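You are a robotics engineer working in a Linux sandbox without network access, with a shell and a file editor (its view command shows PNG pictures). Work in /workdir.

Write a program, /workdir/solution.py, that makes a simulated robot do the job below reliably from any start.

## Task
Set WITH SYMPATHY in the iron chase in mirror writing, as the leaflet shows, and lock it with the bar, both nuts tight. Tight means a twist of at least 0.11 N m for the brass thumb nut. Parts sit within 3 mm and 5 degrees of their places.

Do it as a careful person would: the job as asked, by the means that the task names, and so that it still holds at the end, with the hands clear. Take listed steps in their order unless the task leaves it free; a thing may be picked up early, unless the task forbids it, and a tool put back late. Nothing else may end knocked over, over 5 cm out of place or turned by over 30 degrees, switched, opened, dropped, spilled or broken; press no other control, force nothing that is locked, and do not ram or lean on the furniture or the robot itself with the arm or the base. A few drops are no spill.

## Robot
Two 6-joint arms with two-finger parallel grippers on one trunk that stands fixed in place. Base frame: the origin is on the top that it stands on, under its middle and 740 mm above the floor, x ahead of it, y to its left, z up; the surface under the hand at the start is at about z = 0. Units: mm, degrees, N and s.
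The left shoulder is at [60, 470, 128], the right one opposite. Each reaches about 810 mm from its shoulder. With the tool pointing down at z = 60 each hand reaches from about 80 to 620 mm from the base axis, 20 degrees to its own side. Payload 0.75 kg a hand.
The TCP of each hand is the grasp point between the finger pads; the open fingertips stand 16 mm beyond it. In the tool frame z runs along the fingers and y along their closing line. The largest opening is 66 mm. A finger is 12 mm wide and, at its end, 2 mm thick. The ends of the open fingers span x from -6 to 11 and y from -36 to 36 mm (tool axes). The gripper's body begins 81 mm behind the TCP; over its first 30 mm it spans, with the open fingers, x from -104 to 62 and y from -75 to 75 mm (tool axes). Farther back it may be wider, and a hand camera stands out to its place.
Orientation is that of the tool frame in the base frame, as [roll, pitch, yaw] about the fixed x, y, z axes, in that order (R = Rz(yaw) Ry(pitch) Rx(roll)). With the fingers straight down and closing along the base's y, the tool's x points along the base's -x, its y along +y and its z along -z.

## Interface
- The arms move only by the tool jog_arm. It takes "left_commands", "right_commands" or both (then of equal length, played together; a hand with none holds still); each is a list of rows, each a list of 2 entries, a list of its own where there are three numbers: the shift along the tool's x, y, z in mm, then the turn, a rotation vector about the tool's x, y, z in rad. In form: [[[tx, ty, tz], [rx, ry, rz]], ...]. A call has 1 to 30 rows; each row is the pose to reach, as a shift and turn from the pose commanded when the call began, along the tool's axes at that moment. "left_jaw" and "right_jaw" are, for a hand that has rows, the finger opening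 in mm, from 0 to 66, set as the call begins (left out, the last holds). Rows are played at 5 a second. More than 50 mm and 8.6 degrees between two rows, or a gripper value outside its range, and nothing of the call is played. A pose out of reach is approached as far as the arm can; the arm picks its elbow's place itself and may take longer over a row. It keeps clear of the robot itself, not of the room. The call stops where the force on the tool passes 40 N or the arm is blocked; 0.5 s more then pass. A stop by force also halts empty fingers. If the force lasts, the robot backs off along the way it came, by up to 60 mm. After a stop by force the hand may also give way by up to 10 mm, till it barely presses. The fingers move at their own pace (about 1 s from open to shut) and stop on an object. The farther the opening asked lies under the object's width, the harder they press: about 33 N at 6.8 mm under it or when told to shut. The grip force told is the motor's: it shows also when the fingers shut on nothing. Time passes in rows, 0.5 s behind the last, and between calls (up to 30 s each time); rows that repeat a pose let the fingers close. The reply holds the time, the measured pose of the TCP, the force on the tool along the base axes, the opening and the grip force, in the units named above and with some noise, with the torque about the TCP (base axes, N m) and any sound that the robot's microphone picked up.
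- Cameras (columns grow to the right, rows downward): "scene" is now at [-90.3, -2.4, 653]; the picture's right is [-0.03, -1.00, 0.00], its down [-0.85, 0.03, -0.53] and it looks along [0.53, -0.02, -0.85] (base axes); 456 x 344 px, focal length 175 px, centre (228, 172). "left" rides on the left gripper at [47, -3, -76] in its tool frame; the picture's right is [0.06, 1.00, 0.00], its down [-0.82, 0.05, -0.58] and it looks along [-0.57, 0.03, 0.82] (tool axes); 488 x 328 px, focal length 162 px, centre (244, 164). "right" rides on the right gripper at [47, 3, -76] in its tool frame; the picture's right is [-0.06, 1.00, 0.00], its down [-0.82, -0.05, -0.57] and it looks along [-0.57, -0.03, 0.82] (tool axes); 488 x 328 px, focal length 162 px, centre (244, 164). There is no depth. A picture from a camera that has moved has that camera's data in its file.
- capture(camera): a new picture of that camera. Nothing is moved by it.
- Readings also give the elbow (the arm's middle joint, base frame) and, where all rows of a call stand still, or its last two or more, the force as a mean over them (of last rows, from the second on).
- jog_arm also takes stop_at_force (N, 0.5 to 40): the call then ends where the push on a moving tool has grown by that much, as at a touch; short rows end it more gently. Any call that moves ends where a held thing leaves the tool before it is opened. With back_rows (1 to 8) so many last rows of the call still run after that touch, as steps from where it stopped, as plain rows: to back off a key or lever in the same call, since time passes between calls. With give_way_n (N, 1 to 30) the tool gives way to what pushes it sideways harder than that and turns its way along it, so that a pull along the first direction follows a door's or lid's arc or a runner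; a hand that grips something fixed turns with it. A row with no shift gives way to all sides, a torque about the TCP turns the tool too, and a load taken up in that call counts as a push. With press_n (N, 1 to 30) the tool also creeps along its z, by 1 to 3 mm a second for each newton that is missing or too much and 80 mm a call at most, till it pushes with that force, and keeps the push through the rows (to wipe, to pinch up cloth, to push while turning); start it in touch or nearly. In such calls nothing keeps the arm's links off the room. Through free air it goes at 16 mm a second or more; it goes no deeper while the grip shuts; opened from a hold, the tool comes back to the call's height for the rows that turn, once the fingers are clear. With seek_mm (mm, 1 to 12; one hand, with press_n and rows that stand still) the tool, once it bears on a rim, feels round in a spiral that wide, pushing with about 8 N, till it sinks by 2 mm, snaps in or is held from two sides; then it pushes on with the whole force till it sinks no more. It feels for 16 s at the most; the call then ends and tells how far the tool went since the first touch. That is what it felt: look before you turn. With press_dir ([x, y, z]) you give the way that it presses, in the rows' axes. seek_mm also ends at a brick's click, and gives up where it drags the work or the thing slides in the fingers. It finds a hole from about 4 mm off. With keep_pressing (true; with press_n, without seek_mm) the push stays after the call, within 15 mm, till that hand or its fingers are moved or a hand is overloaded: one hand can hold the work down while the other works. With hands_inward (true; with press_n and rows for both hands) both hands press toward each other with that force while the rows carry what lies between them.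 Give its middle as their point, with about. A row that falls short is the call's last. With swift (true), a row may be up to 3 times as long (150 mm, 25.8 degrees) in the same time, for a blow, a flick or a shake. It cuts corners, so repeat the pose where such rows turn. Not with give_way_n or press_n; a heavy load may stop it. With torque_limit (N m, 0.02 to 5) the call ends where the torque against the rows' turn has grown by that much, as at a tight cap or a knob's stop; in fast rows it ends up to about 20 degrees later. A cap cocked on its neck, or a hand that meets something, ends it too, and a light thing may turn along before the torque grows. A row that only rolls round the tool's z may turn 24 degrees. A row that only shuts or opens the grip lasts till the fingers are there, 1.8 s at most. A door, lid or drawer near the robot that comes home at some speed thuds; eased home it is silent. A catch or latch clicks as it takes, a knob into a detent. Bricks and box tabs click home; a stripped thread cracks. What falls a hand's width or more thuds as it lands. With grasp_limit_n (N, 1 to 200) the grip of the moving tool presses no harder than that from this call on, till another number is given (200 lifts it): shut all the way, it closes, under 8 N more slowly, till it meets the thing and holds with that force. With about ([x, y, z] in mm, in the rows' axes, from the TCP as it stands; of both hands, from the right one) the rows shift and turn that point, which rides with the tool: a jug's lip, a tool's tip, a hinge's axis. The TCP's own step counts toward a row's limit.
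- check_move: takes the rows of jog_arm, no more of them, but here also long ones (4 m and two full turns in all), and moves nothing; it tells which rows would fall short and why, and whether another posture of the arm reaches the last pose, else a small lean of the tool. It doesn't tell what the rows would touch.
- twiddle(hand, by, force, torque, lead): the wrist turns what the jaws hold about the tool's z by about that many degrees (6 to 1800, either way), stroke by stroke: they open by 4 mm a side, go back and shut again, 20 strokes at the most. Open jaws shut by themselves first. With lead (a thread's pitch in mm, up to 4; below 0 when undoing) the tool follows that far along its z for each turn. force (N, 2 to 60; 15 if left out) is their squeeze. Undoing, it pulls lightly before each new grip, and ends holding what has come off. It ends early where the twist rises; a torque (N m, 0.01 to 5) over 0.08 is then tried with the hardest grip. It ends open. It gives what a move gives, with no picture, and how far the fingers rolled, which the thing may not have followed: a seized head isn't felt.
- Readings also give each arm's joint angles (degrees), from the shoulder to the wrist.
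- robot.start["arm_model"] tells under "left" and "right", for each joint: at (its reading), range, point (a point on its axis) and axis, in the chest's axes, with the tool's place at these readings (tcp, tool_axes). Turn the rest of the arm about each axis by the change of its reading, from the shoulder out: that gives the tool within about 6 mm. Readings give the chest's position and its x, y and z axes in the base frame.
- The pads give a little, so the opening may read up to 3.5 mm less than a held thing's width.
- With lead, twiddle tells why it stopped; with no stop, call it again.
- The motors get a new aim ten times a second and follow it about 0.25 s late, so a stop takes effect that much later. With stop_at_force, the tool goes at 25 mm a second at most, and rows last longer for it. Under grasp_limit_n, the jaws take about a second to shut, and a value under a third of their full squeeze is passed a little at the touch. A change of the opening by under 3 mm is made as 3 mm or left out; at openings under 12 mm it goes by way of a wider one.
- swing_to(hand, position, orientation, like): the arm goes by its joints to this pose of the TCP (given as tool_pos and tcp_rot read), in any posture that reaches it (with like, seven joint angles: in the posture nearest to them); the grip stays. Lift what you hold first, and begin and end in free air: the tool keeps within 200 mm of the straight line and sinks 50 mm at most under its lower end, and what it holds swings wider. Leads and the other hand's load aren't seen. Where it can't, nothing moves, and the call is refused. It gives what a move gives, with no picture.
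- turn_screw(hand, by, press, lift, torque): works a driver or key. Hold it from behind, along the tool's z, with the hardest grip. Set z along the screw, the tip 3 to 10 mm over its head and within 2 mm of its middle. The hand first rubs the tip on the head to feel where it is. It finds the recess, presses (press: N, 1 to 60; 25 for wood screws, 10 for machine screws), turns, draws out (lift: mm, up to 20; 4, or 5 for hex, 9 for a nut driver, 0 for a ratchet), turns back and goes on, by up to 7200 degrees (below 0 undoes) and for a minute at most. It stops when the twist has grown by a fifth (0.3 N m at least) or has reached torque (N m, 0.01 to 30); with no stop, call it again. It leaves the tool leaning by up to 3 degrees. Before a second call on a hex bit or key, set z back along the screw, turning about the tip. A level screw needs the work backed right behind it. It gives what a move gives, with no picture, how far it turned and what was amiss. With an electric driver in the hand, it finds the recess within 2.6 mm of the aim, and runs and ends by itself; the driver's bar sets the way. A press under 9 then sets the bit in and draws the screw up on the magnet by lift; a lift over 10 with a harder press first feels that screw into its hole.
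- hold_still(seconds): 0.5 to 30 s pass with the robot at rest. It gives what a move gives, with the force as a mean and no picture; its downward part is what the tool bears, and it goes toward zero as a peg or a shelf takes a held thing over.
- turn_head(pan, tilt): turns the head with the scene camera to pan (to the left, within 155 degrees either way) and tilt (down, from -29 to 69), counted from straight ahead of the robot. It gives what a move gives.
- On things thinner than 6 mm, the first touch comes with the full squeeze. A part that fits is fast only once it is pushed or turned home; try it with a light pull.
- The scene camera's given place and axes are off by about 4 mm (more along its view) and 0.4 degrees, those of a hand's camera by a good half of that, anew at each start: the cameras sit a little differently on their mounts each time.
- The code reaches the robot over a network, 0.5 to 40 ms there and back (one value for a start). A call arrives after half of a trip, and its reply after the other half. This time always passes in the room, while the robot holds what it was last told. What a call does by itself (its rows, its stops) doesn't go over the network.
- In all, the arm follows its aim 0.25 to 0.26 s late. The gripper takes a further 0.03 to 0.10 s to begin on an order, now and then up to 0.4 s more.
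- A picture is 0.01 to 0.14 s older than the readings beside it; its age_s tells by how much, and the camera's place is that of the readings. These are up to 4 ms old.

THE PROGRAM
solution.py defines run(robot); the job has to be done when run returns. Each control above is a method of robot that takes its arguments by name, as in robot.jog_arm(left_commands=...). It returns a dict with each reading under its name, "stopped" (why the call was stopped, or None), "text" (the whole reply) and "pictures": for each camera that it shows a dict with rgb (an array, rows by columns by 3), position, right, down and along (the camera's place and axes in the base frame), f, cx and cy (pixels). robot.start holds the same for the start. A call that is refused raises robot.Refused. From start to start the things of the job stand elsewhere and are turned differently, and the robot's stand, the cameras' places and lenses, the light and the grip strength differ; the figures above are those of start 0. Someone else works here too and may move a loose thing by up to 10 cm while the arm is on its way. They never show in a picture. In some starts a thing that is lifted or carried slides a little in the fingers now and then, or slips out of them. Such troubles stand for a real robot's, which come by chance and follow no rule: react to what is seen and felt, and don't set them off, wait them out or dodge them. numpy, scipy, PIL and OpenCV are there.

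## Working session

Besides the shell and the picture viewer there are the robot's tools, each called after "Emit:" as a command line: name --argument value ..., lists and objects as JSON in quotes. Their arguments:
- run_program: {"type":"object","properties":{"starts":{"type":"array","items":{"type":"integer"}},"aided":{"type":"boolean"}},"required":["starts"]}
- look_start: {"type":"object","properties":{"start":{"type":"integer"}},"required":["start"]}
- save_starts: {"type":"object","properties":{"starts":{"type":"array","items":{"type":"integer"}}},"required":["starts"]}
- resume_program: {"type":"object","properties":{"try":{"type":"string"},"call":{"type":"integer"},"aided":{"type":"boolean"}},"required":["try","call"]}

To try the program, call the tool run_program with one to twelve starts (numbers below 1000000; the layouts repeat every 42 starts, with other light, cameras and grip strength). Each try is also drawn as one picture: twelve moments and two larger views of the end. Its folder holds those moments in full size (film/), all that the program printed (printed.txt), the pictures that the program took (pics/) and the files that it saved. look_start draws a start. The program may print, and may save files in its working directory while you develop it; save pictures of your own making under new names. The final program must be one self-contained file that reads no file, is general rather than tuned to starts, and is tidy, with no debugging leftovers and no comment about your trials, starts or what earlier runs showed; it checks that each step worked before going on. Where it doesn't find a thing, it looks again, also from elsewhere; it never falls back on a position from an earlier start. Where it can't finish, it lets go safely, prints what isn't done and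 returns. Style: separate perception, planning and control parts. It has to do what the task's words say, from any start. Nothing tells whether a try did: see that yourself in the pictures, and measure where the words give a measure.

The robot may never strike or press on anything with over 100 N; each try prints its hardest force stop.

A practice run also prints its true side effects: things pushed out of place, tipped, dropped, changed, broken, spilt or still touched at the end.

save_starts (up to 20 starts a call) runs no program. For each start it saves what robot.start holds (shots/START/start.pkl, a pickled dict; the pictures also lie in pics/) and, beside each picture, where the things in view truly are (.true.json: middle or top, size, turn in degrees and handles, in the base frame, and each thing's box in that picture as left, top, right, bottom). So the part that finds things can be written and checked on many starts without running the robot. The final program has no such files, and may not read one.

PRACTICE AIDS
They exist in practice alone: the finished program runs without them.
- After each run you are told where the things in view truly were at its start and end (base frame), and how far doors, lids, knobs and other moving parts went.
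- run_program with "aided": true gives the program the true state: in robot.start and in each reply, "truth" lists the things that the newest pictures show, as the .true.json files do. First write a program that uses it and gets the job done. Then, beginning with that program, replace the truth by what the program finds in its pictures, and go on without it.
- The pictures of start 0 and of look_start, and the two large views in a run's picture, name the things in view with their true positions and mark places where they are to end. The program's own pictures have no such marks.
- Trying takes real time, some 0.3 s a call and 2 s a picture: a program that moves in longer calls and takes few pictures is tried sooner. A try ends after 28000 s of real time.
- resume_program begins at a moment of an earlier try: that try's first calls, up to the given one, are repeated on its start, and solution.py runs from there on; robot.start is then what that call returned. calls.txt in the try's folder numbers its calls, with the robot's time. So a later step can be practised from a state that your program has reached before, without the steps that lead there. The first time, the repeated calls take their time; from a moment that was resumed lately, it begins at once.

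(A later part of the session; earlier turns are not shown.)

Emit:
run_program --starts '[3048,3056,3057,3066,3067,3068,3069,3070,3071,3072,3073,3074]' --aided true

```text
start 3048: the program ran to its end; ended at 1031 s after 848 calls; force stops 0; side effects: none; picture: runs/053_start3048/film.png
truly, at the start (base frame, mm): iron chase middle [297.0, 135.0, 26.0], turned -90.0 degrees; butterfly block middle [168.0, 80.0, 12.0], turned 107.0 degrees; letter w block middle [319.0, 463.0, 23.0], turned 160.0 degrees; letter i block middle [388.0, -4.0, 23.0], turned 123.0 degrees; letter t block middle [320.0, 365.0, 23.0], turned 26.0 degrees; letter h block middle [277.0, -251.0, 23.0], turned -90.0 degrees; butterfly block middle [204.0, 562.0, 12.0], turned 109.0 degrees; letter s block middle [213.0, 286.0, 23.0], turned -44.0 degrees; letter y block middle [365.0, -282.0, 17.0], turned 164.0 degrees; letter m block middle [226.0, 339.0, 23.0], turned -177.0 degrees; letter p block middle [172.0, -39.0, 12.0], turned 62.0 degrees; letter a block middle [261.0, 519.0, 23.0], turned -66.0 degrees; letter t block middle [349.0, -196.0, 23.0], turned -100.0 degrees; letter h block middle [436.0, 313.0, 23.0], turned 96.0 degrees; letter y block middle [179.0, -217.0, 12.0], turned 53.0 degrees; spacing strip middle [423.0, 444.0, 18.0], turned -137.0 degrees
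truly, at the end (base frame, mm): iron chase middle [297.0, 135.0, 26.0], turned -90.0 degrees; butterfly block middle [334.0, 71.0, 29.0], turned -90.0 degrees; letter w block middle [335.0, 107.0, 29.0], turned -90.0 degrees; letter i block middle [335.0, 128.0, 29.0], turned 90.0 degrees; letter t block middle [335.0, 143.0, 29.0], turned -90.0 degrees; letter h block middle [291.0, 188.0, 29.0], turned -90.0 degrees; butterfly block middle [335.0, 197.0, 29.0], turned -90.0 degrees; letter s block middle [290.0, 58.0, 29.0], turned -90.0 degrees; letter y block middle [291.0, 210.0, 29.0], turned -90.0 degrees; letter m block middle [291.0, 101.0, 29.0], turned -90.0 degrees; letter p block middle [291.0, 125.0, 29.0], turned -90.0 degrees; letter a block middle [291.0, 147.0, 29.0], turned -90.0 degrees; letter t block middle [291.0, 168.0, 29.0], turned -90.0 degrees; letter h block middle [335.0, 164.0, 29.0], turned -90.0 degrees; letter y block middle [290.0, 77.0, 29.0], turned -90.0 degrees; spacing strip middle [313.0, 134.0, 24.0], turned -90.0 degrees
Trying again: the grip on the T failed.
Trying again: the T was not where it had been seen.
A nut is tightened to 0.23 N m.
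A nut is tightened to 0.27 N m.
Set and locked.

start 3056: the program ran to its end; ended at 1102 s after 917 calls; force stops 0; side effects: none; picture: runs/053_start3056/film.png
truly, at the start (base frame, mm): iron chase middle [297.0, 35.0, 26.0], turned -90.0 degrees; butterfly block middle [181.0, -29.0, 18.0], turned -51.0 degrees; letter w block middle [214.0, 340.0, 23.0], turned -157.0 degrees; letter i block middle [277.0, -112.0, 23.0], turned -153.0 degrees; letter t block middle [316.0, 275.0, 23.0], turned 72.0 degrees; letter h block middle [155.0, -366.0, 12.0], turned -92.0 degrees; butterfly block middle [228.0, 450.0, 17.0], turned 0.0 degrees; letter s block middle [318.0, 169.0, 23.0], turned -119.0 degrees; letter y block middle [478.0, -232.0, 23.0], turned 111.0 degrees; letter m block middle [422.0, 269.0, 23.0], turned -82.0 degrees; letter p block middle [253.0, -351.0, 23.0], turned 126.0 degrees; letter a block middle [163.0, 349.0, 12.0], turned 71.0 degrees; letter t block middle [355.0, -360.0, 23.0], turned 123.0 degrees; letter h block middle [296.0, 216.0, 23.0], turned -47.0 degrees; letter y block middle [181.0, -149.0, 12.0], turned 120.0 degrees; spacing strip middle [394.0, 399.0, 18.0], turned -28.0 degrees
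truly, at the end (base frame, mm): iron chase middle [298.0, 36.0, 26.0], turned -90.0 degrees; butterfly block middle [335.0, -29.0, 29.0], turned -90.0 degrees; letter w block middle [336.0, 8.0, 29.0], turned -90.0 degrees; letter i block middle [336.0, 29.0, 29.0], turned 90.0 degrees; letter t block middle [336.0, 44.0, 29.0], turned -90.0 degrees; letter h block middle [292.0, 89.0, 29.0], turned -90.0 degrees; butterfly block middle [336.0, 98.0, 29.0], turned -90.0 degrees; letter s block middle [291.0, -41.0, 29.0], turned -90.0 degrees; letter y block middle [291.0, -22.0, 29.0], turned -90.0 degrees; letter m block middle [291.0, 2.0, 29.0], turned -90.0 degrees; letter p block middle [292.0, 26.0, 29.0], turned -90.0 degrees; letter a block middle [292.0, 48.0, 29.0], turned -90.0 degrees; letter t block middle [292.0, 69.0, 29.0], turned -90.0 degrees; letter h block middle [336.0, 65.0, 29.0], turned -90.0 degrees; letter y block middle [292.0, 111.0, 29.0], turned -90.0 degrees; spacing strip middle [314.0, 35.0, 24.0], turned 90.0 degrees
Trying again: the P met something on its way.
A nut is tightened to 0.28 N m.
A nut is tightened to 0.24 N m.
Set and locked.

start 3057: the program ran to its end; ended at 1024 s after 806 calls; force stops 0; side effects: none; picture: runs/053_start3057/film.png
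truly, at the start (base frame, mm): iron chase middle [297.0, 35.0, 26.0], turned -90.0 degrees; butterfly block middle [155.0, -166.0, 12.0], turned 7.0 degrees; letter w block middle [294.0, 331.0, 23.0], turned -170.0 degrees; letter i block middle [457.0, -6.0, 23.0], turned 57.0 degrees; letter t block middle [365.0, 238.0, 23.0], turned 11.0 degrees; letter h block middle [147.0, -96.0, 12.0], turned -150.0 degrees; butterfly block middle [298.0, 447.0, 19.0], turned 55.0 degrees; letter s block middle [389.0, 174.0, 23.0], turned 80.0 degrees; letter y block middle [450.0, -301.0, 23.0], turned -40.0 degrees; letter m block middle [315.0, 257.0, 23.0], turned -93.0 degrees; letter p block middle [155.0, -213.0, 12.0], turned 96.0 degrees; letter a block middle [175.0, 376.0, 12.0], turned 45.0 degrees; letter t block middle [353.0, -195.0, 23.0], turned -95.0 degrees; letter h block middle [249.0, 162.0, 23.0], turned 81.0 degrees; letter y block middle [150.0, -268.0, 12.0], turned 62.0 degrees; spacing strip middle [438.0, 333.0, 18.0], turned -30.0 degrees
truly, at the end (base frame, mm): iron chase middle [297.0, 36.0, 26.0], turned -90.0 degrees; butterfly block middle [335.0, 99.0, 29.0], turned -90.0 degrees; letter w block middle [334.0, 8.0, 29.0], turned -90.0 degrees; letter i block middle [334.0, 29.0, 29.0], turned 90.0 degrees; letter t block middle [334.0, 44.0, 29.0], turned -90.0 degrees; letter h block middle [291.0, 88.0, 29.0], turned -90.0 degrees; butterfly block middle [334.0, -29.0, 29.0], turned -90.0 degrees; letter s block middle [290.0, -42.0, 29.0], turned -90.0 degrees; letter y block middle [290.0, -22.0, 29.0], turned -91.0 degrees; letter m block middle [290.0, 2.0, 29.0], turned -91.0 degrees; letter p block middle [290.0, 25.0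, 29.0], turned -91.0 degrees; letter a block middle [290.0, 47.0, 29.0], turned -90.0 degrees; letter t block middle [291.0, 68.0, 29.0], turned -90.0 degrees; letter h block middle [334.0, 65.0, 29.0], turned -90.0 degrees; letter y block middle [291.0, 111.0, 29.0], turned -90.0 degrees; spacing strip middle [312.0, 35.0, 24.0], turned 90.0 degrees
Trying again: the nut is not on its stud.
A nut is tightened to 0.26 N m.
A nut is tightened to 0.24 N m.
Set and locked.

start 3066: the program ran to its end; ended at 979 s after 777 calls; force stops 0; side effects: none; picture: runs/053_start3066/film.png
truly, at the start (base frame, mm): iron chase middle [298.0, 35.0, 26.0], turned -90.0 degrees; butterfly block middle [219.0, -358.0, 23.0], turned -98.0 degrees; letter w block middle [169.0, 309.0, 12.0], turned 58.0 degrees; letter i block middle [366.0, -172.0, 23.0], turned -158.0 degrees; letter t block middle [304.0, 192.0, 23.0], turned 179.0 degrees; letter h block middle [236.0, -108.0, 23.0], turned -139.0 degrees; butterfly block middle [264.0, 456.0, 18.0], turned -118.0 degrees; letter s block middle [218.0, 183.0, 23.0], turned 167.0 degrees; letter y block middle [338.0, -239.0, 23.0], turned 2.0 degrees; letter m block middle [201.0, 124.0, 23.0], turned 168.0 degrees; letter p block middle [158.0, -366.0, 12.0], turned -95.0 degrees; letter a block middle [266.0, 375.0, 23.0], turned 10.0 degrees; letter t block middle [464.0, -191.0, 23.0], turned 59.0 degrees; letter h block middle [431.0, 168.0, 23.0], turned -179.0 degrees; letter y block middle [158.0, -75.0, 12.0], turned -166.0 degrees; spacing strip middle [422.0, 315.0, 18.0], turned -123.0 degrees
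truly, at the end (base frame, mm): iron chase middle [298.0, 34.0, 26.0], turned -90.0 degrees; butterfly block middle [335.0, -30.0, 29.0], turned -90.0 degrees; letter w block middle [335.0, 7.0, 29.0], turned -90.0 degrees; letter i block middle [335.0, 28.0, 29.0], turned 90.0 degrees; letter t block middle [335.0, 43.0, 29.0], turned -90.0 degrees; letter h block middle [291.0, 87.0, 29.0], turned -90.0 degrees; butterfly block middle [335.0, 97.0, 29.0], turned -90.0 degrees; letter s block middle [291.0, -43.0, 29.0], turned -90.0 degrees; letter y block middle [291.0, 109.0, 29.0], turned -90.0 degrees; letter m block middle [291.0, 1.0, 29.0], turned -90.0 degrees; letter p block middle [291.0, 24.0, 29.0], turned -90.0 degrees; letter a block middle [291.0, 46.0, 29.0], turned -90.0 degrees; letter t block middle [291.0, 67.0, 29.0], turned -90.0 degrees; letter h block middle [335.0, 64.0, 29.0], turned -90.0 degrees; letter y block middle [291.0, -23.0, 29.0], turned -90.0 degrees; spacing strip middle [313.0, 34.0, 24.0], turned -90.0 degrees
A nut is tightened to 0.25 N m.
A nut is tightened to 0.25 N m.
Set and locked.

start 3067: the program ran to its end; ended at 1197 s after 1035 calls; force stops 0; side effects: none; picture: runs/053_start3067/film.png
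truly, at the start (base frame, mm): iron chase middle [298.0, 35.0, 26.0], turned -90.0 degrees; butterfly block middle [155.0, -265.0, 12.0], turned -42.0 degrees; letter w block middle [158.0, 322.0, 12.0], turned -112.0 degrees; letter i block middle [281.0, -116.0, 23.0], turned 146.0 degrees; letter t block middle [436.0, 175.0, 23.0], turned 101.0 degrees; letter h block middle [171.0, -319.0, 11.0], turned -2.0 degrees; butterfly block middle [293.0, 360.0, 23.0], turned 80.0 degrees; letter s block middle [289.0, 253.0, 23.0], turned 91.0 degrees; letter y block middle [296.0, -229.0, 23.0], turned -162.0 degrees; letter m block middle [342.0, 307.0, 23.0], turned -170.0 degrees; letter p block middle [151.0, 23.0, 12.0], turned -172.0 degrees; letter a block middle [238.0, 454.0, 12.0], turned -22.0 degrees; letter t block middle [447.0, -250.0, 23.0], turned 76.0 degrees; letter h block middle [226.0, 245.0, 23.0], turned 53.0 degrees; letter y block middle [181.0, -147.0, 12.0], turned 69.0 degrees; spacing strip middle [462.0, 312.0, 18.0], turned -146.0 degrees
truly, at the end (base frame, mm): iron chase middle [297.0, 34.0, 26.0], turned -90.0 degrees; butterfly block middle [335.0, -30.0, 29.0], turned -90.0 degrees; letter w block middle [335.0, 7.0, 29.0], turned -90.0 degrees; letter i block middle [335.0, 28.0, 29.0], turned 90.0 degrees; letter t block middle [335.0, 43.0, 29.0], turned -90.0 degrees; letter h block middle [291.0, 87.0, 29.0], turned -90.0 degrees; butterfly block middle [335.0, 97.0, 29.0], turned -90.0 degrees; letter s block middle [291.0, -43.0, 29.0], turned -90.0 degrees; letter y block middle [291.0, -23.0, 29.0], turned -90.0 degrees; letter m block middle [291.0, 1.0, 29.0], turned -90.0 degrees; letter p block middle [291.0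, 24.0, 29.0], turned -90.0 degrees; letter a block middle [291.0, 46.0, 29.0], turned -90.0 degrees; letter t block middle [291.0, 67.0, 29.0], turned -90.0 degrees; letter h block middle [335.0, 64.0, 29.0], turned -90.0 degrees; letter y block middle [291.0, 109.0, 29.0], turned -90.0 degrees; spacing strip middle [313.0, 34.0, 24.0], turned -90.0 degrees
Trying again: the grip on the H failed.
Trying again: the H was not where it had been seen.
Trying again: the H was not where it had been seen.
A nut is tightened to 0.24 N m.
A nut is tightened to 0.27 N m.
Set and locked.

start 3068: the program ran to its end; ended at 1115 s after 893 calls; force stops 0; side effects: none; picture: runs/053_start3068/film.png
truly, at the start (base frame, mm): iron chase middle [298.0, 85.0, 26.0], turned -90.0 degrees; butterfly block middle [225.0, -70.0, 23.0], turned 57.0 degrees; letter w block middle [190.0, 371.0, 19.0], turned 113.0 degrees; letter i block middle [346.0, -82.0, 23.0], turned -171.0 degrees; letter t block middle [431.0, 324.0, 23.0], turned -94.0 degrees; letter h block middle [154.0, -67.0, 12.0], turned 143.0 degrees; butterfly block middle [180.0, 437.0, 12.0], turned 88.0 degrees; letter s block middle [284.0, 234.0, 23.0], turned -26.0 degrees; letter y block middle [292.0, -233.0, 23.0], turned -156.0 degrees; letter m block middle [334.0, 274.0, 23.0], turned -79.0 degrees; letter p block middle [170.0, -245.0, 12.0], turned 84.0 degrees; letter a block middle [187.0, 507.0, 12.0], turned -6.0 degrees; letter t block middle [502.0, -169.0, 10.0], turned 4.0 degrees; letter h block middle [218.0, 292.0, 23.0], turned -162.0 degrees; letter y block middle [248.0, -345.0, 11.0], turned 39.0 degrees; spacing strip middle [381.0, 435.0, 18.0], turned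 -111.0 degrees
truly, at the end (base frame, mm): iron chase middle [297.0, 85.0, 26.0], turned -90.0 degrees; butterfly block middle [335.0, 21.0, 29.0], turned -90.0 degrees; letter w block middle [335.0, 58.0, 29.0], turned -90.0 degrees; letter i block middle [335.0, 79.0, 29.0], turned 90.0 degrees; letter t block middle [335.0, 94.0, 29.0], turned -90.0 degrees; letter h block middle [291.0, 138.0, 29.0], turned -90.0 degrees; butterfly block middle [335.0, 148.0, 29.0], turned -90.0 degrees; letter s block middle [291.0, 8.0, 29.0], turned -90.0 degrees; letter y block middle [291.0, 28.0, 29.0], turned -90.0 degrees; letter m block middle [291.0, 52.0, 29.0], turned -90.0 degrees; letter p block middle [291.0, 75.0, 29.0], turned -90.0 degrees; letter a block middle [291.0, 97.0, 29.0], turned -90.0 degrees; letter t block middle [291.0, 118.0, 29.0], turned -90.0 degrees; letter h block middle [335.0, 115.0, 29.0], turned -90.0 degrees; letter y block middle [291.0, 160.0, 29.0], turned -90.0 degrees; spacing strip middle [313.0, 85.0, 24.0], turned -90.0 degrees
Trying again: the grip on the butterfly failed.
Trying again: the butterfly was not where it had been seen.
A nut is tightened to 0.25 N m.
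A nut is tightened to 0.25 N m.
Set and locked.

start 3069: the program ran to its end; ended at 1179 s after 918 calls; force stops 0; side effects: none; picture: runs/053_start3069/film.png
truly, at the start (base frame, mm): iron chase middle [298.0, 235.0, 26.0], turned -90.0 degrees; butterfly block middle [148.0, 52.0, 12.0], turned 97.0 degrees; letter w block middle [310.0, 524.0, 23.0], turned -154.0 degrees; letter i block middle [451.0, 120.0, 23.0], turned -4.0 degrees; letter t block middle [377.0, 407.0, 23.0], turned 56.0 degrees; letter h block middle [246.0, -158.0, 23.0], turned 116.0 degrees; butterfly block middle [167.0, 581.0, 12.0], turned 138.0 degrees; letter s block middle [210.0, 405.0, 23.0], turned 103.0 degrees; letter y block middle [326.0, -138.0, 23.0], turned -127.0 degrees; letter m block middle [434.0, 445.0, 23.0], turned 145.0 degrees; letter p block middle [164.0, -113.0, 12.0], turned -6.0 degrees; letter a block middle [236.0, 619.0, 23.0], turned 0.0 degrees; letter t block middle [422.0, -40.0, 23.0], turned 51.0 degrees; letter h block middle [189.0, 478.0, 18.0], turned 121.0 degrees; letter y block middle [166.0, -19.0, 12.0], turned -4.0 degrees; spacing strip middle [383.0, 613.0, 18.0], turned 168.0 degrees
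truly, at the end (base frame, mm): iron chase middle [297.0, 235.0, 26.0], turned -90.0 degrees; butterfly block middle [334.0, 171.0, 29.0], turned -90.0 degrees; letter w block middle [334.0, 208.0, 29.0], turned -90.0 degrees; letter i block middle [334.0, 228.0, 29.0], turned -90.0 degrees; letter t block middle [334.0, 244.0, 29.0], turned -90.0 degrees; letter h block middle [334.0, 264.0, 29.0], turned -90.0 degrees; butterfly block middle [335.0, 298.0, 29.0], turned -90.0 degrees; letter s block middle [290.0, 158.0, 29.0], turned -90.0 degrees; letter y block middle [291.0, 310.0, 29.0], turned -90.0 degrees; letter m block middle [290.0, 202.0, 29.0], turned -90.0 degrees; letter p block middle [290.0, 225.0, 29.0], turned -90.0 degrees; letter a block middle [290.0, 247.0, 29.0], turned -90.0 degrees; letter t block middle [291.0, 268.0, 29.0], turned -90.0 degrees; letter h block middle [291.0, 288.0, 29.0], turned -90.0 degrees; letter y block middle [290.0, 178.0, 29.0], turned -90.0 degrees; spacing strip middle [312.0, 235.0, 24.0], turned -90.0 degrees
A nut is tightened to 0.23 N m.
A nut is tightened to 0.25 N m.
Set and locked.

start 3070: the program ran to its end; ended at 1159 s after 917 calls; force stops 0; side effects: none; picture: runs/053_start3070/film.png
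truly, at the start (base frame, mm): iron chase middle [298.0, 135.0, 26.0], turned -90.0 degrees; butterfly block middle [151.0, 33.0, 12.0], turned 23.0 degrees; letter w block middle [281.0, 415.0, 23.0], turned -39.0 degrees; letter i block middle [292.0, -54.0, 23.0], turned -98.0 degrees; letter t block middle [218.0, 402.0, 23.0], turned 124.0 degrees; letter h block middle [184.0, -184.0, 17.0], turned -87.0 degrees; butterfly block middle [300.0, 521.0, 23.0], turned -143.0 degrees; letter s block middle [221.0, 271.0, 23.0], turned -62.0 degrees; letter y block middle [475.0, -127.0, 23.0], turned -45.0 degrees; letter m block middle [434.0, 390.0, 23.0], turned 120.0 degrees; letter p block middle [221.0, -91.0, 23.0], turned 19.0 degrees; letter a block middle [181.0, 531.0, 12.0], turned -73.0 degrees; letter t block middle [342.0, -140.0, 23.0], turned 19.0 degrees; letter h block middle [163.0, 318.0, 11.0], turned -76.0 degrees; letter y block middle [162.0, -71.0, 12.0], turned -88.0 degrees; spacing strip middle [444.0, 462.0, 18.0], turned -165.0 degrees
truly, at the end (base frame, mm): iron chase middle [298.0, 134.0, 26.0], turned -90.0 degrees; butterfly block middle [336.0, 198.0, 29.0], turned -90.0 degrees; letter w block middle [336.0, 107.0, 29.0], turned -90.0 degrees; letter i block middle [336.0, 127.0, 29.0], turned -90.0 degrees; letter t block middle [336.0, 143.0, 29.0], turned -90.0 degrees; letter h block middle [336.0, 163.0, 29.0], turned -90.0 degrees; butterfly block middle [336.0, 70.0, 29.0], turned -90.0 degrees; letter s block middle [292.0, 57.0, 29.0], turned -90.0 degrees; letter y block middle [292.0, 76.0, 29.0], turned -90.0 degrees; letter m block middle [292.0, 100.0, 29.0], turned -90.0 degrees; letter p block middle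 [292.0, 124.0, 29.0], turned -90.0 degrees; letter a block middle [292.0, 145.0, 29.0], turned -90.0 degrees; letter t block middle [292.0, 167.0, 29.0], turned -90.0 degrees; letter h block middle [292.0, 187.0, 29.0], turned -90.0 degrees; letter y block middle [292.0, 209.0, 29.0], turned -90.0 degrees; spacing strip middle [314.0, 134.0, 24.0], turned -90.0 degrees
Trying again: the H was not where it had been seen.
Trying again: the P met something on its way.
A nut is tightened to 0.26 N m.
A nut is tightened to 0.24 N m.
Set and locked.

start 3071: the program ran to its end; ended at 1162 s after 917 calls; force stops 0; side effects: none; picture: runs/053_start3071/film.png
truly, at the start (base frame, mm): iron chase middle [297.0, 35.0, 26.0], turned -90.0 degrees; butterfly block middle [184.0, 94.0, 18.0], turned -42.0 degrees; letter w block middle [245.0, 324.0, 23.0], turned -91.0 degrees; letter i block middle [324.0, -173.0, 23.0], turned -8.0 degrees; letter t block middle [286.0, 233.0, 23.0], turned 60.0 degrees; letter h block middle [219.0, -357.0, 23.0], turned 133.0 degrees; butterfly block middle [166.0, 374.0, 12.0], turned 100.0 degrees; letter s block middle [230.0, 213.0, 23.0], turned 127.0 degrees; letter y block middle [337.0, -353.0, 23.0], turned 32.0 degrees; letter m block middle [348.0, 262.0, 23.0], turned -11.0 degrees; letter p block middle [187.0, -171.0, 18.0], turned 126.0 degrees; letter a block middle [279.0, 417.0, 23.0], turned 142.0 degrees; letter t block middle [430.0, -221.0, 23.0], turned 35.0 degrees; letter h block middle [235.0, 275.0, 23.0], turned -38.0 degrees; letter y block middle [177.0, -296.0, 12.0], turned -147.0 degrees; spacing strip middle [373.0, 389.0, 18.0], turned 101.0 degrees
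truly, at the end (base frame, mm): iron chase middle [297.0, 35.0, 26.0], turned -90.0 degrees; butterfly block middle [334.0, -29.0, 29.0], turned -90.0 degrees; letter w block middle [334.0, 8.0, 29.0], turned -90.0 degrees; letter i block middle [335.0, 28.0, 29.0], turned -90.0 degrees; letter t block middle [335.0, 44.0, 29.0], turned -90.0 degrees; letter h block middle [291.0, 88.0, 29.0], turned -90.0 degrees; butterfly block middle [335.0, 98.0, 29.0], turned -90.0 degrees; letter s block middle [290.0, -42.0, 29.0], turned -90.0 degrees; letter y block middle [291.0, 111.0, 29.0], turned -90.0 degrees; letter m block middle [290.0, 2.0, 29.0], turned -90.0 degrees; letter p block middle [291.0, 25.0, 29.0], turned -90.0 degrees; letter a block middle [291.0, 47.0, 29.0], turned -90.0 degrees; letter t block middle [291.0, 68.0, 29.0], turned -90.0 degrees; letter h block middle [335.0, 64.0, 29.0], turned -90.0 degrees; letter y block middle [290.0, -22.0, 29.0], turned -90.0 degrees; spacing strip middle [313.0, 35.0, 24.0], turned -90.0 degrees
A nut is tightened to 0.24 N m.
Trying again: the fingers did not get round a part.
A nut is tightened to 0.27 N m.
Set and locked.

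start 3072: the program ran to its end; ended at 1270 s after 1026 calls; force stops 0; side effects: none; picture: runs/053_start3072/film.png
truly, at the start (base frame, mm): iron chase middle [298.0, 85.0, 26.0], turned -90.0 degrees; butterfly block middle [182.0, -139.0, 16.0], turned -90.0 degrees; letter w block middle [157.0, 372.0, 12.0], turned -148.0 degrees; letter i block middle [454.0, -97.0, 23.0], turned -9.0 degrees; letter t block middle [344.0, 258.0, 23.0], turned -26.0 degrees; letter h block middle [256.0, -313.0, 23.0], turned -160.0 degrees; butterfly block middle [198.0, 512.0, 12.0], turned -13.0 degrees; letter s block middle [372.0, 329.0, 23.0], turned 167.0 degrees; letter y block middle [440.0, -194.0, 23.0], turned 44.0 degrees; letter m block middle [291.0, 286.0, 23.0], turned 55.0 degrees; letter p block middle [171.0, -74.0, 12.0], turned -176.0 degrees; letter a block middle [306.0, 504.0, 12.0], turned 20.0 degrees; letter t block middle [323.0, -283.0, 23.0], turned -146.0 degrees; letter h block middle [170.0, 209.0, 11.0], turned -129.0 degrees; letter y block middle [168.0, -288.0, 11.0], turned 44.0 degrees; spacing strip middle [455.0, 389.0, 18.0], turned 65.0 degrees
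truly, at the end (base frame, mm): iron chase middle [297.0, 85.0, 26.0], turned -90.0 degrees; butterfly block middle [335.0, 21.0, 29.0], turned -90.0 degrees; letter w block middle [335.0, 57.0, 29.0], turned -90.0 degrees; letter i block middle [335.0, 78.0, 29.0], turned 90.0 degrees; letter t block middle [335.0, 93.0, 29.0], turned -90.0 degrees; letter h block middle [335.0, 114.0, 29.0], turned -90.0 degrees; butterfly block middle [335.0, 147.0, 29.0], turned -90.0 degrees; letter s block middle [290.0, 8.0, 29.0], turned -90.0 degrees; letter y block middle [291.0, 27.0, 29.0], turned -90.0 degrees; letter m block middle [291.0, 51.0, 29.0], turned -90.0 degrees; letter p block middle [291.0, 75.0, 29.0], turned -90.0 degrees; letter a block middle [291.0, 97.0, 29.0], turned -90.0 degrees; letter t block middle [291.0, 118.0, 29.0], turned -90.0 degrees; letter h block middle [291.0, 139.0, 29.0], turned -90.0 degrees; letter y block middle [291.0, 160.0, 29.0], turned -90.0 degrees; spacing strip middle [313.0, 84.0, 24.0], turned 90.0 degrees
Trying again: right arm stopped in row 7 (right hand): the held thing left the tool.
A nut is tightened to 0.23 N m.
A nut is tightened to 0.25 N m.
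Set and locked.

start 3073: the program ran to its end; ended at 1170 s after 1123 calls; force stops 0; side effects: none; picture: runs/053_start3073/film.png
truly, at the start (base frame, mm): iron chase middle [297.0, 135.0, 26.0], turned -90.0 degrees; butterfly block middle [157.0, -108.0, 12.0], turned -42.0 degrees; letter w block middle [188.0, 438.0, 19.0], turned -130.0 degrees; letter i block middle [471.0, 132.0, 23.0], turned 26.0 degrees; letter t block middle [432.0, 299.0, 23.0], turned -29.0 degrees; letter h block middle [172.0, 7.0, 11.0], turned 25.0 degrees; butterfly block middle [303.0, 555.0, 12.0], turned -10.0 degrees; letter s block middle [273.0, 268.0, 23.0], turned 158.0 degrees; letter y block middle [441.0, -96.0, 23.0], turned -23.0 degrees; letter m block middle [206.0, 331.0, 23.0], turned 6.0 degrees; letter p block middle [210.0, -294.0, 10.0], turned 104.0 degrees; letter a block middle [202.0, 522.0, 23.0], turned 149.0 degrees; letter t block middle [427.0, -198.0, 23.0], turned -37.0 degrees; letter h block middle [170.0, 212.0, 15.0], turned 87.0 degrees; letter y block middle [274.0, -195.0, 23.0], turned -62.0 degrees; spacing strip middle [443.0, 384.0, 18.0], turned 175.0 degrees
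truly, at the end (base frame, mm): iron chase middle [298.0, 134.0, 26.0], turned -90.0 degrees; butterfly block middle [335.0, 197.0, 29.0], turned -90.0 degrees; letter w block middle [335.0, 107.0, 29.0], turned -90.0 degrees; letter i block middle [335.0, 128.0, 29.0], turned -90.0 degrees; letter t block middle [335.0, 143.0, 29.0], turned -90.0 degrees; letter h block middle [291.0, 188.0, 29.0], turned -90.0 degrees; butterfly block middle [335.0, 70.0, 29.0], turned -90.0 degrees; letter s block middle [291.0, 57.0, 29.0], turned -90.0 degrees; letter y block middle [291.0, 210.0, 29.0], turned -90.0 degrees; letter m block middle [291.0, 101.0, 29.0], turned -90.0 degrees; letter p block middle [291.0, 125.0, 29.0], turned -90.0 degrees; letter a block middle [291.0, 146.0, 29.0], turned -90.0 degrees; letter t block middle [291.0, 167.0, 29.0], turned -90.0 degrees; letter h block middle [335.0, 164.0, 29.0], turned -90.0 degrees; letter y block middle [291.0, 77.0, 29.0], turned -90.0 degrees; spacing strip middle [313.0, 134.0, 24.0], turned -90.0 degrees
Trying again: the strip does not lie flat in the chase.
Trying again: no way was found to grip a part.
A nut is tightened to 0.25 N m.
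A nut is tightened to 0.24 N m.
Set and locked.

start 3074: the program ran to its end; ended at 1193 s after 927 calls; force stops 0; side effects: none; picture: runs/053_start3074/film.png
truly, at the start (base frame, mm): iron chase middle [298.0, -15.0, 26.0], turned -90.0 degrees; butterfly block middle [163.0, -304.0, 12.0], turned -131.0 degrees; letter w block middle [143.0, 293.0, 12.0], turned 3.0 degrees; letter i block middle [466.0, -181.0, 23.0], turned -157.0 degrees; letter t block middle [306.0, 130.0, 23.0], turned 114.0 degrees; letter h block middle [261.0, -159.0, 23.0], turned -18.0 degrees; butterfly block middle [302.0, 379.0, 23.0], turned -66.0 degrees; letter s block middle [205.0, 202.0, 23.0], turned -122.0 degrees; letter y block middle [349.0, -298.0, 23.0], turned 90.0 degrees; letter m block middle [302.0, 255.0, 23.0], turned 27.0 degrees; letter p block middle [174.0, -28.0, 10.0], turned -1.0 degrees; letter a block middle [174.0, 314.0, 12.0], turned -88.0 degrees; letter t block middle [421.0, -236.0, 23.0], turned 180.0 degrees; letter h block middle [279.0, 190.0, 23.0], turned 157.0 degrees; letter y block middle [277.0, -298.0, 23.0], turned -37.0 degrees; spacing strip middle [427.0, 280.0, 18.0], turned -28.0 degrees
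truly, at the end (base frame, mm): iron chase middle [298.0, -15.0, 26.0], turned -90.0 degrees; butterfly block middle [335.0, -79.0, 29.0], turned -90.0 degrees; letter w block middle [335.0, -42.0, 29.0], turned -90.0 degrees; letter i block middle [335.0, -22.0, 29.0], turned -90.0 degrees; letter t block middle [291.0, 17.0, 29.0], turned -90.0 degrees; letter h block middle [291.0, 38.0, 29.0], turned -90.0 degrees; butterfly block middle [335.0, 47.0, 29.0], turned -90.0 degrees; letter s block middle [291.0, -92.0, 29.0], turned -90.0 degrees; letter y block middle [291.0, -73.0, 29.0], turned -90.0 degrees; letter m block middle [291.0, -49.0, 29.0], turned -90.0 degrees; letter p block middle [291.0, -25.0, 29.0], turned -90.0 degrees; letter a block middle [291.0, -4.0, 29.0], turned -90.0 degrees; letter t block middle [335.0, -6.0, 29.0], turned -90.0 degrees; letter h block middle [335.0, 14.0, 29.0], turned -90.0 degrees; letter y block middle [291.0, 60.0, 29.0], turned -90.0 degrees; spacing strip middle [269.0, -15.0, 24.0], turned 90.0 degrees
Trying again: the P was not where it had been seen.
A nut is tightened to 0.27 N m.
A nut is tightened to 0.27 N m.
Set and locked.
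```

```bash
cd /workdir; ls; ls src dev | head -100
```

```text
dev
pics
runs
shots
solution.py
src
start0
tmp
dev:
__pycache__
base.py
build.sh
crop.py
data.py
devhead.py
dump_reads.py
e_cast.py
e_cell.py
e_cells.py
e_disc.py
e_fingers.py
e_held.py
e_loc.py
e_read.py
e_reads.py
e_start.py
ed.py
efit.py
end.py
ends.py
grid.py
lg.sh
ov.sh
part_crop.py
plot.py
replay.py
sol.py
state.py
unused.py
x_bar0.py
x_close.py
x_drop.py
x_fine.py
x_hold.py
x_nut0.py
x_probe.py
x_push.py
x_roll.py
x_survey.py
x_undo.py
xlib.py

src:
10_geometry.py
20_shapes.py
30_camera.py
40_parts.py
50_chain.py
60_plan.py
70_arm.py
80_job.py
```

```bash
cd /workdir; cp -r src tmp/src_053 2>/dev/null; ls runs | tail -14; cat runs/053_start3057/printed.txt | tail -30; grep -n -i "nut" runs/053_start3057/dev.txt | tail -40
```

```text
052_start3064
052_start3065
053_start3048
053_start3056
053_start3057
053_start3066
053_start3067
053_start3068
053_start3069
053_start3070
053_start3071
053_start3072
053_start3073
053_start3074
Trying again: the nut is not on its stud.
A nut is tightened to 0.26 N m.
A nut is tightened to 0.24 N m.
Set and locked.
33:   seed nut [123.  84.  23.] 0.59 nut(121.7,83.1,21.5) y-3 t0 m0.87 g112 v7F True
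35:   seed nut [-33. 168.  23.] 0.55 nut(-31.8,167.0,21.5) y-4 t0 m0.88 g107 v7F True
67:    nut(121.7,83.1,21.5) y-3 t0 m0.87 g112 v7F 
68:    nut(-31.8,167.0,21.5) y-4 t0 m0.88 g107 v7F 
526:move 17 nut(-31.8,167.0,21.5) y-4 t0 m0.88 g107 v7F left cost 1.1 open 40 tilt 0 roll 0 direct
527:    pick 0.36777749094342 nut(-31.7,167.1,21.5) y-5 t0 m0.85 g23 v0?
542:    nut start TRUE[?]
579:    nut 0.4086221295258021 [-0.03  0.01  1.85 -0.   -0.    0.  ]
580:search nut [-89.51 -54.02  42.8 ]
587:   seed nut [-88.31 -52.82  23.  ] 0.65 nut(-91.1,-54.0,42.0) y4 t1 m0.81 g55 v3 True
591:    nut(121.7,83.1,21.5) y-3 t0 m0.87 g112 v7F 
608:    nut(-91.1,-54.0,42.0) y4 t1 m0.81 g55 v3
609:trouble the nut is not on its stud
610:TROUBLE the nut is not on its stud
612:    nut 0.819710936708089 [-0.12  0.06 -0.48 -0.   -0.   -0.  ]
615:    nut start TRUE[22.0,42.0,0]
624:    nut 0.7637872884124403 [-0.01 -0.03  0.54  0.   -0.    0.  ]
625:HOME 17 nut [ 0.  0.  0. -0. -0.  0.] t 877.0 cpu 37
626:move 18 nut(121.7,83.1,21.5) y-3 t0 m0.87 g112 v7F left cost 0.7 open 40 tilt 0 roll 0 direct
627:    pick 0.4658770715111072 nut(121.9,83.3,21.5) y-4 t0 m0.83 g22 v0?
647:    nut start TRUE[?]
685:    nut 0.7320192215675819 [-0.04  0.07 -0.03 -0.   -0.    0.  ]
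686:HOME 18 nut [ 0. -0.  0. -0.  0.  0.] t 1014.5 cpu 38
707:    home 17 nut(-91.2,-53.4,42.9) y-5 t0 m0.87 g78 v3 l1.00 [0.35 0.68 0.03] [0.42 0.68 0.11]
708:    home 18 nut(-90.4,56.2,43.0) y0 t1 m0.86 g62 v2 l1.00 [ 0.11  0.17 -0.22] [0.51 0.43 0.56]
```

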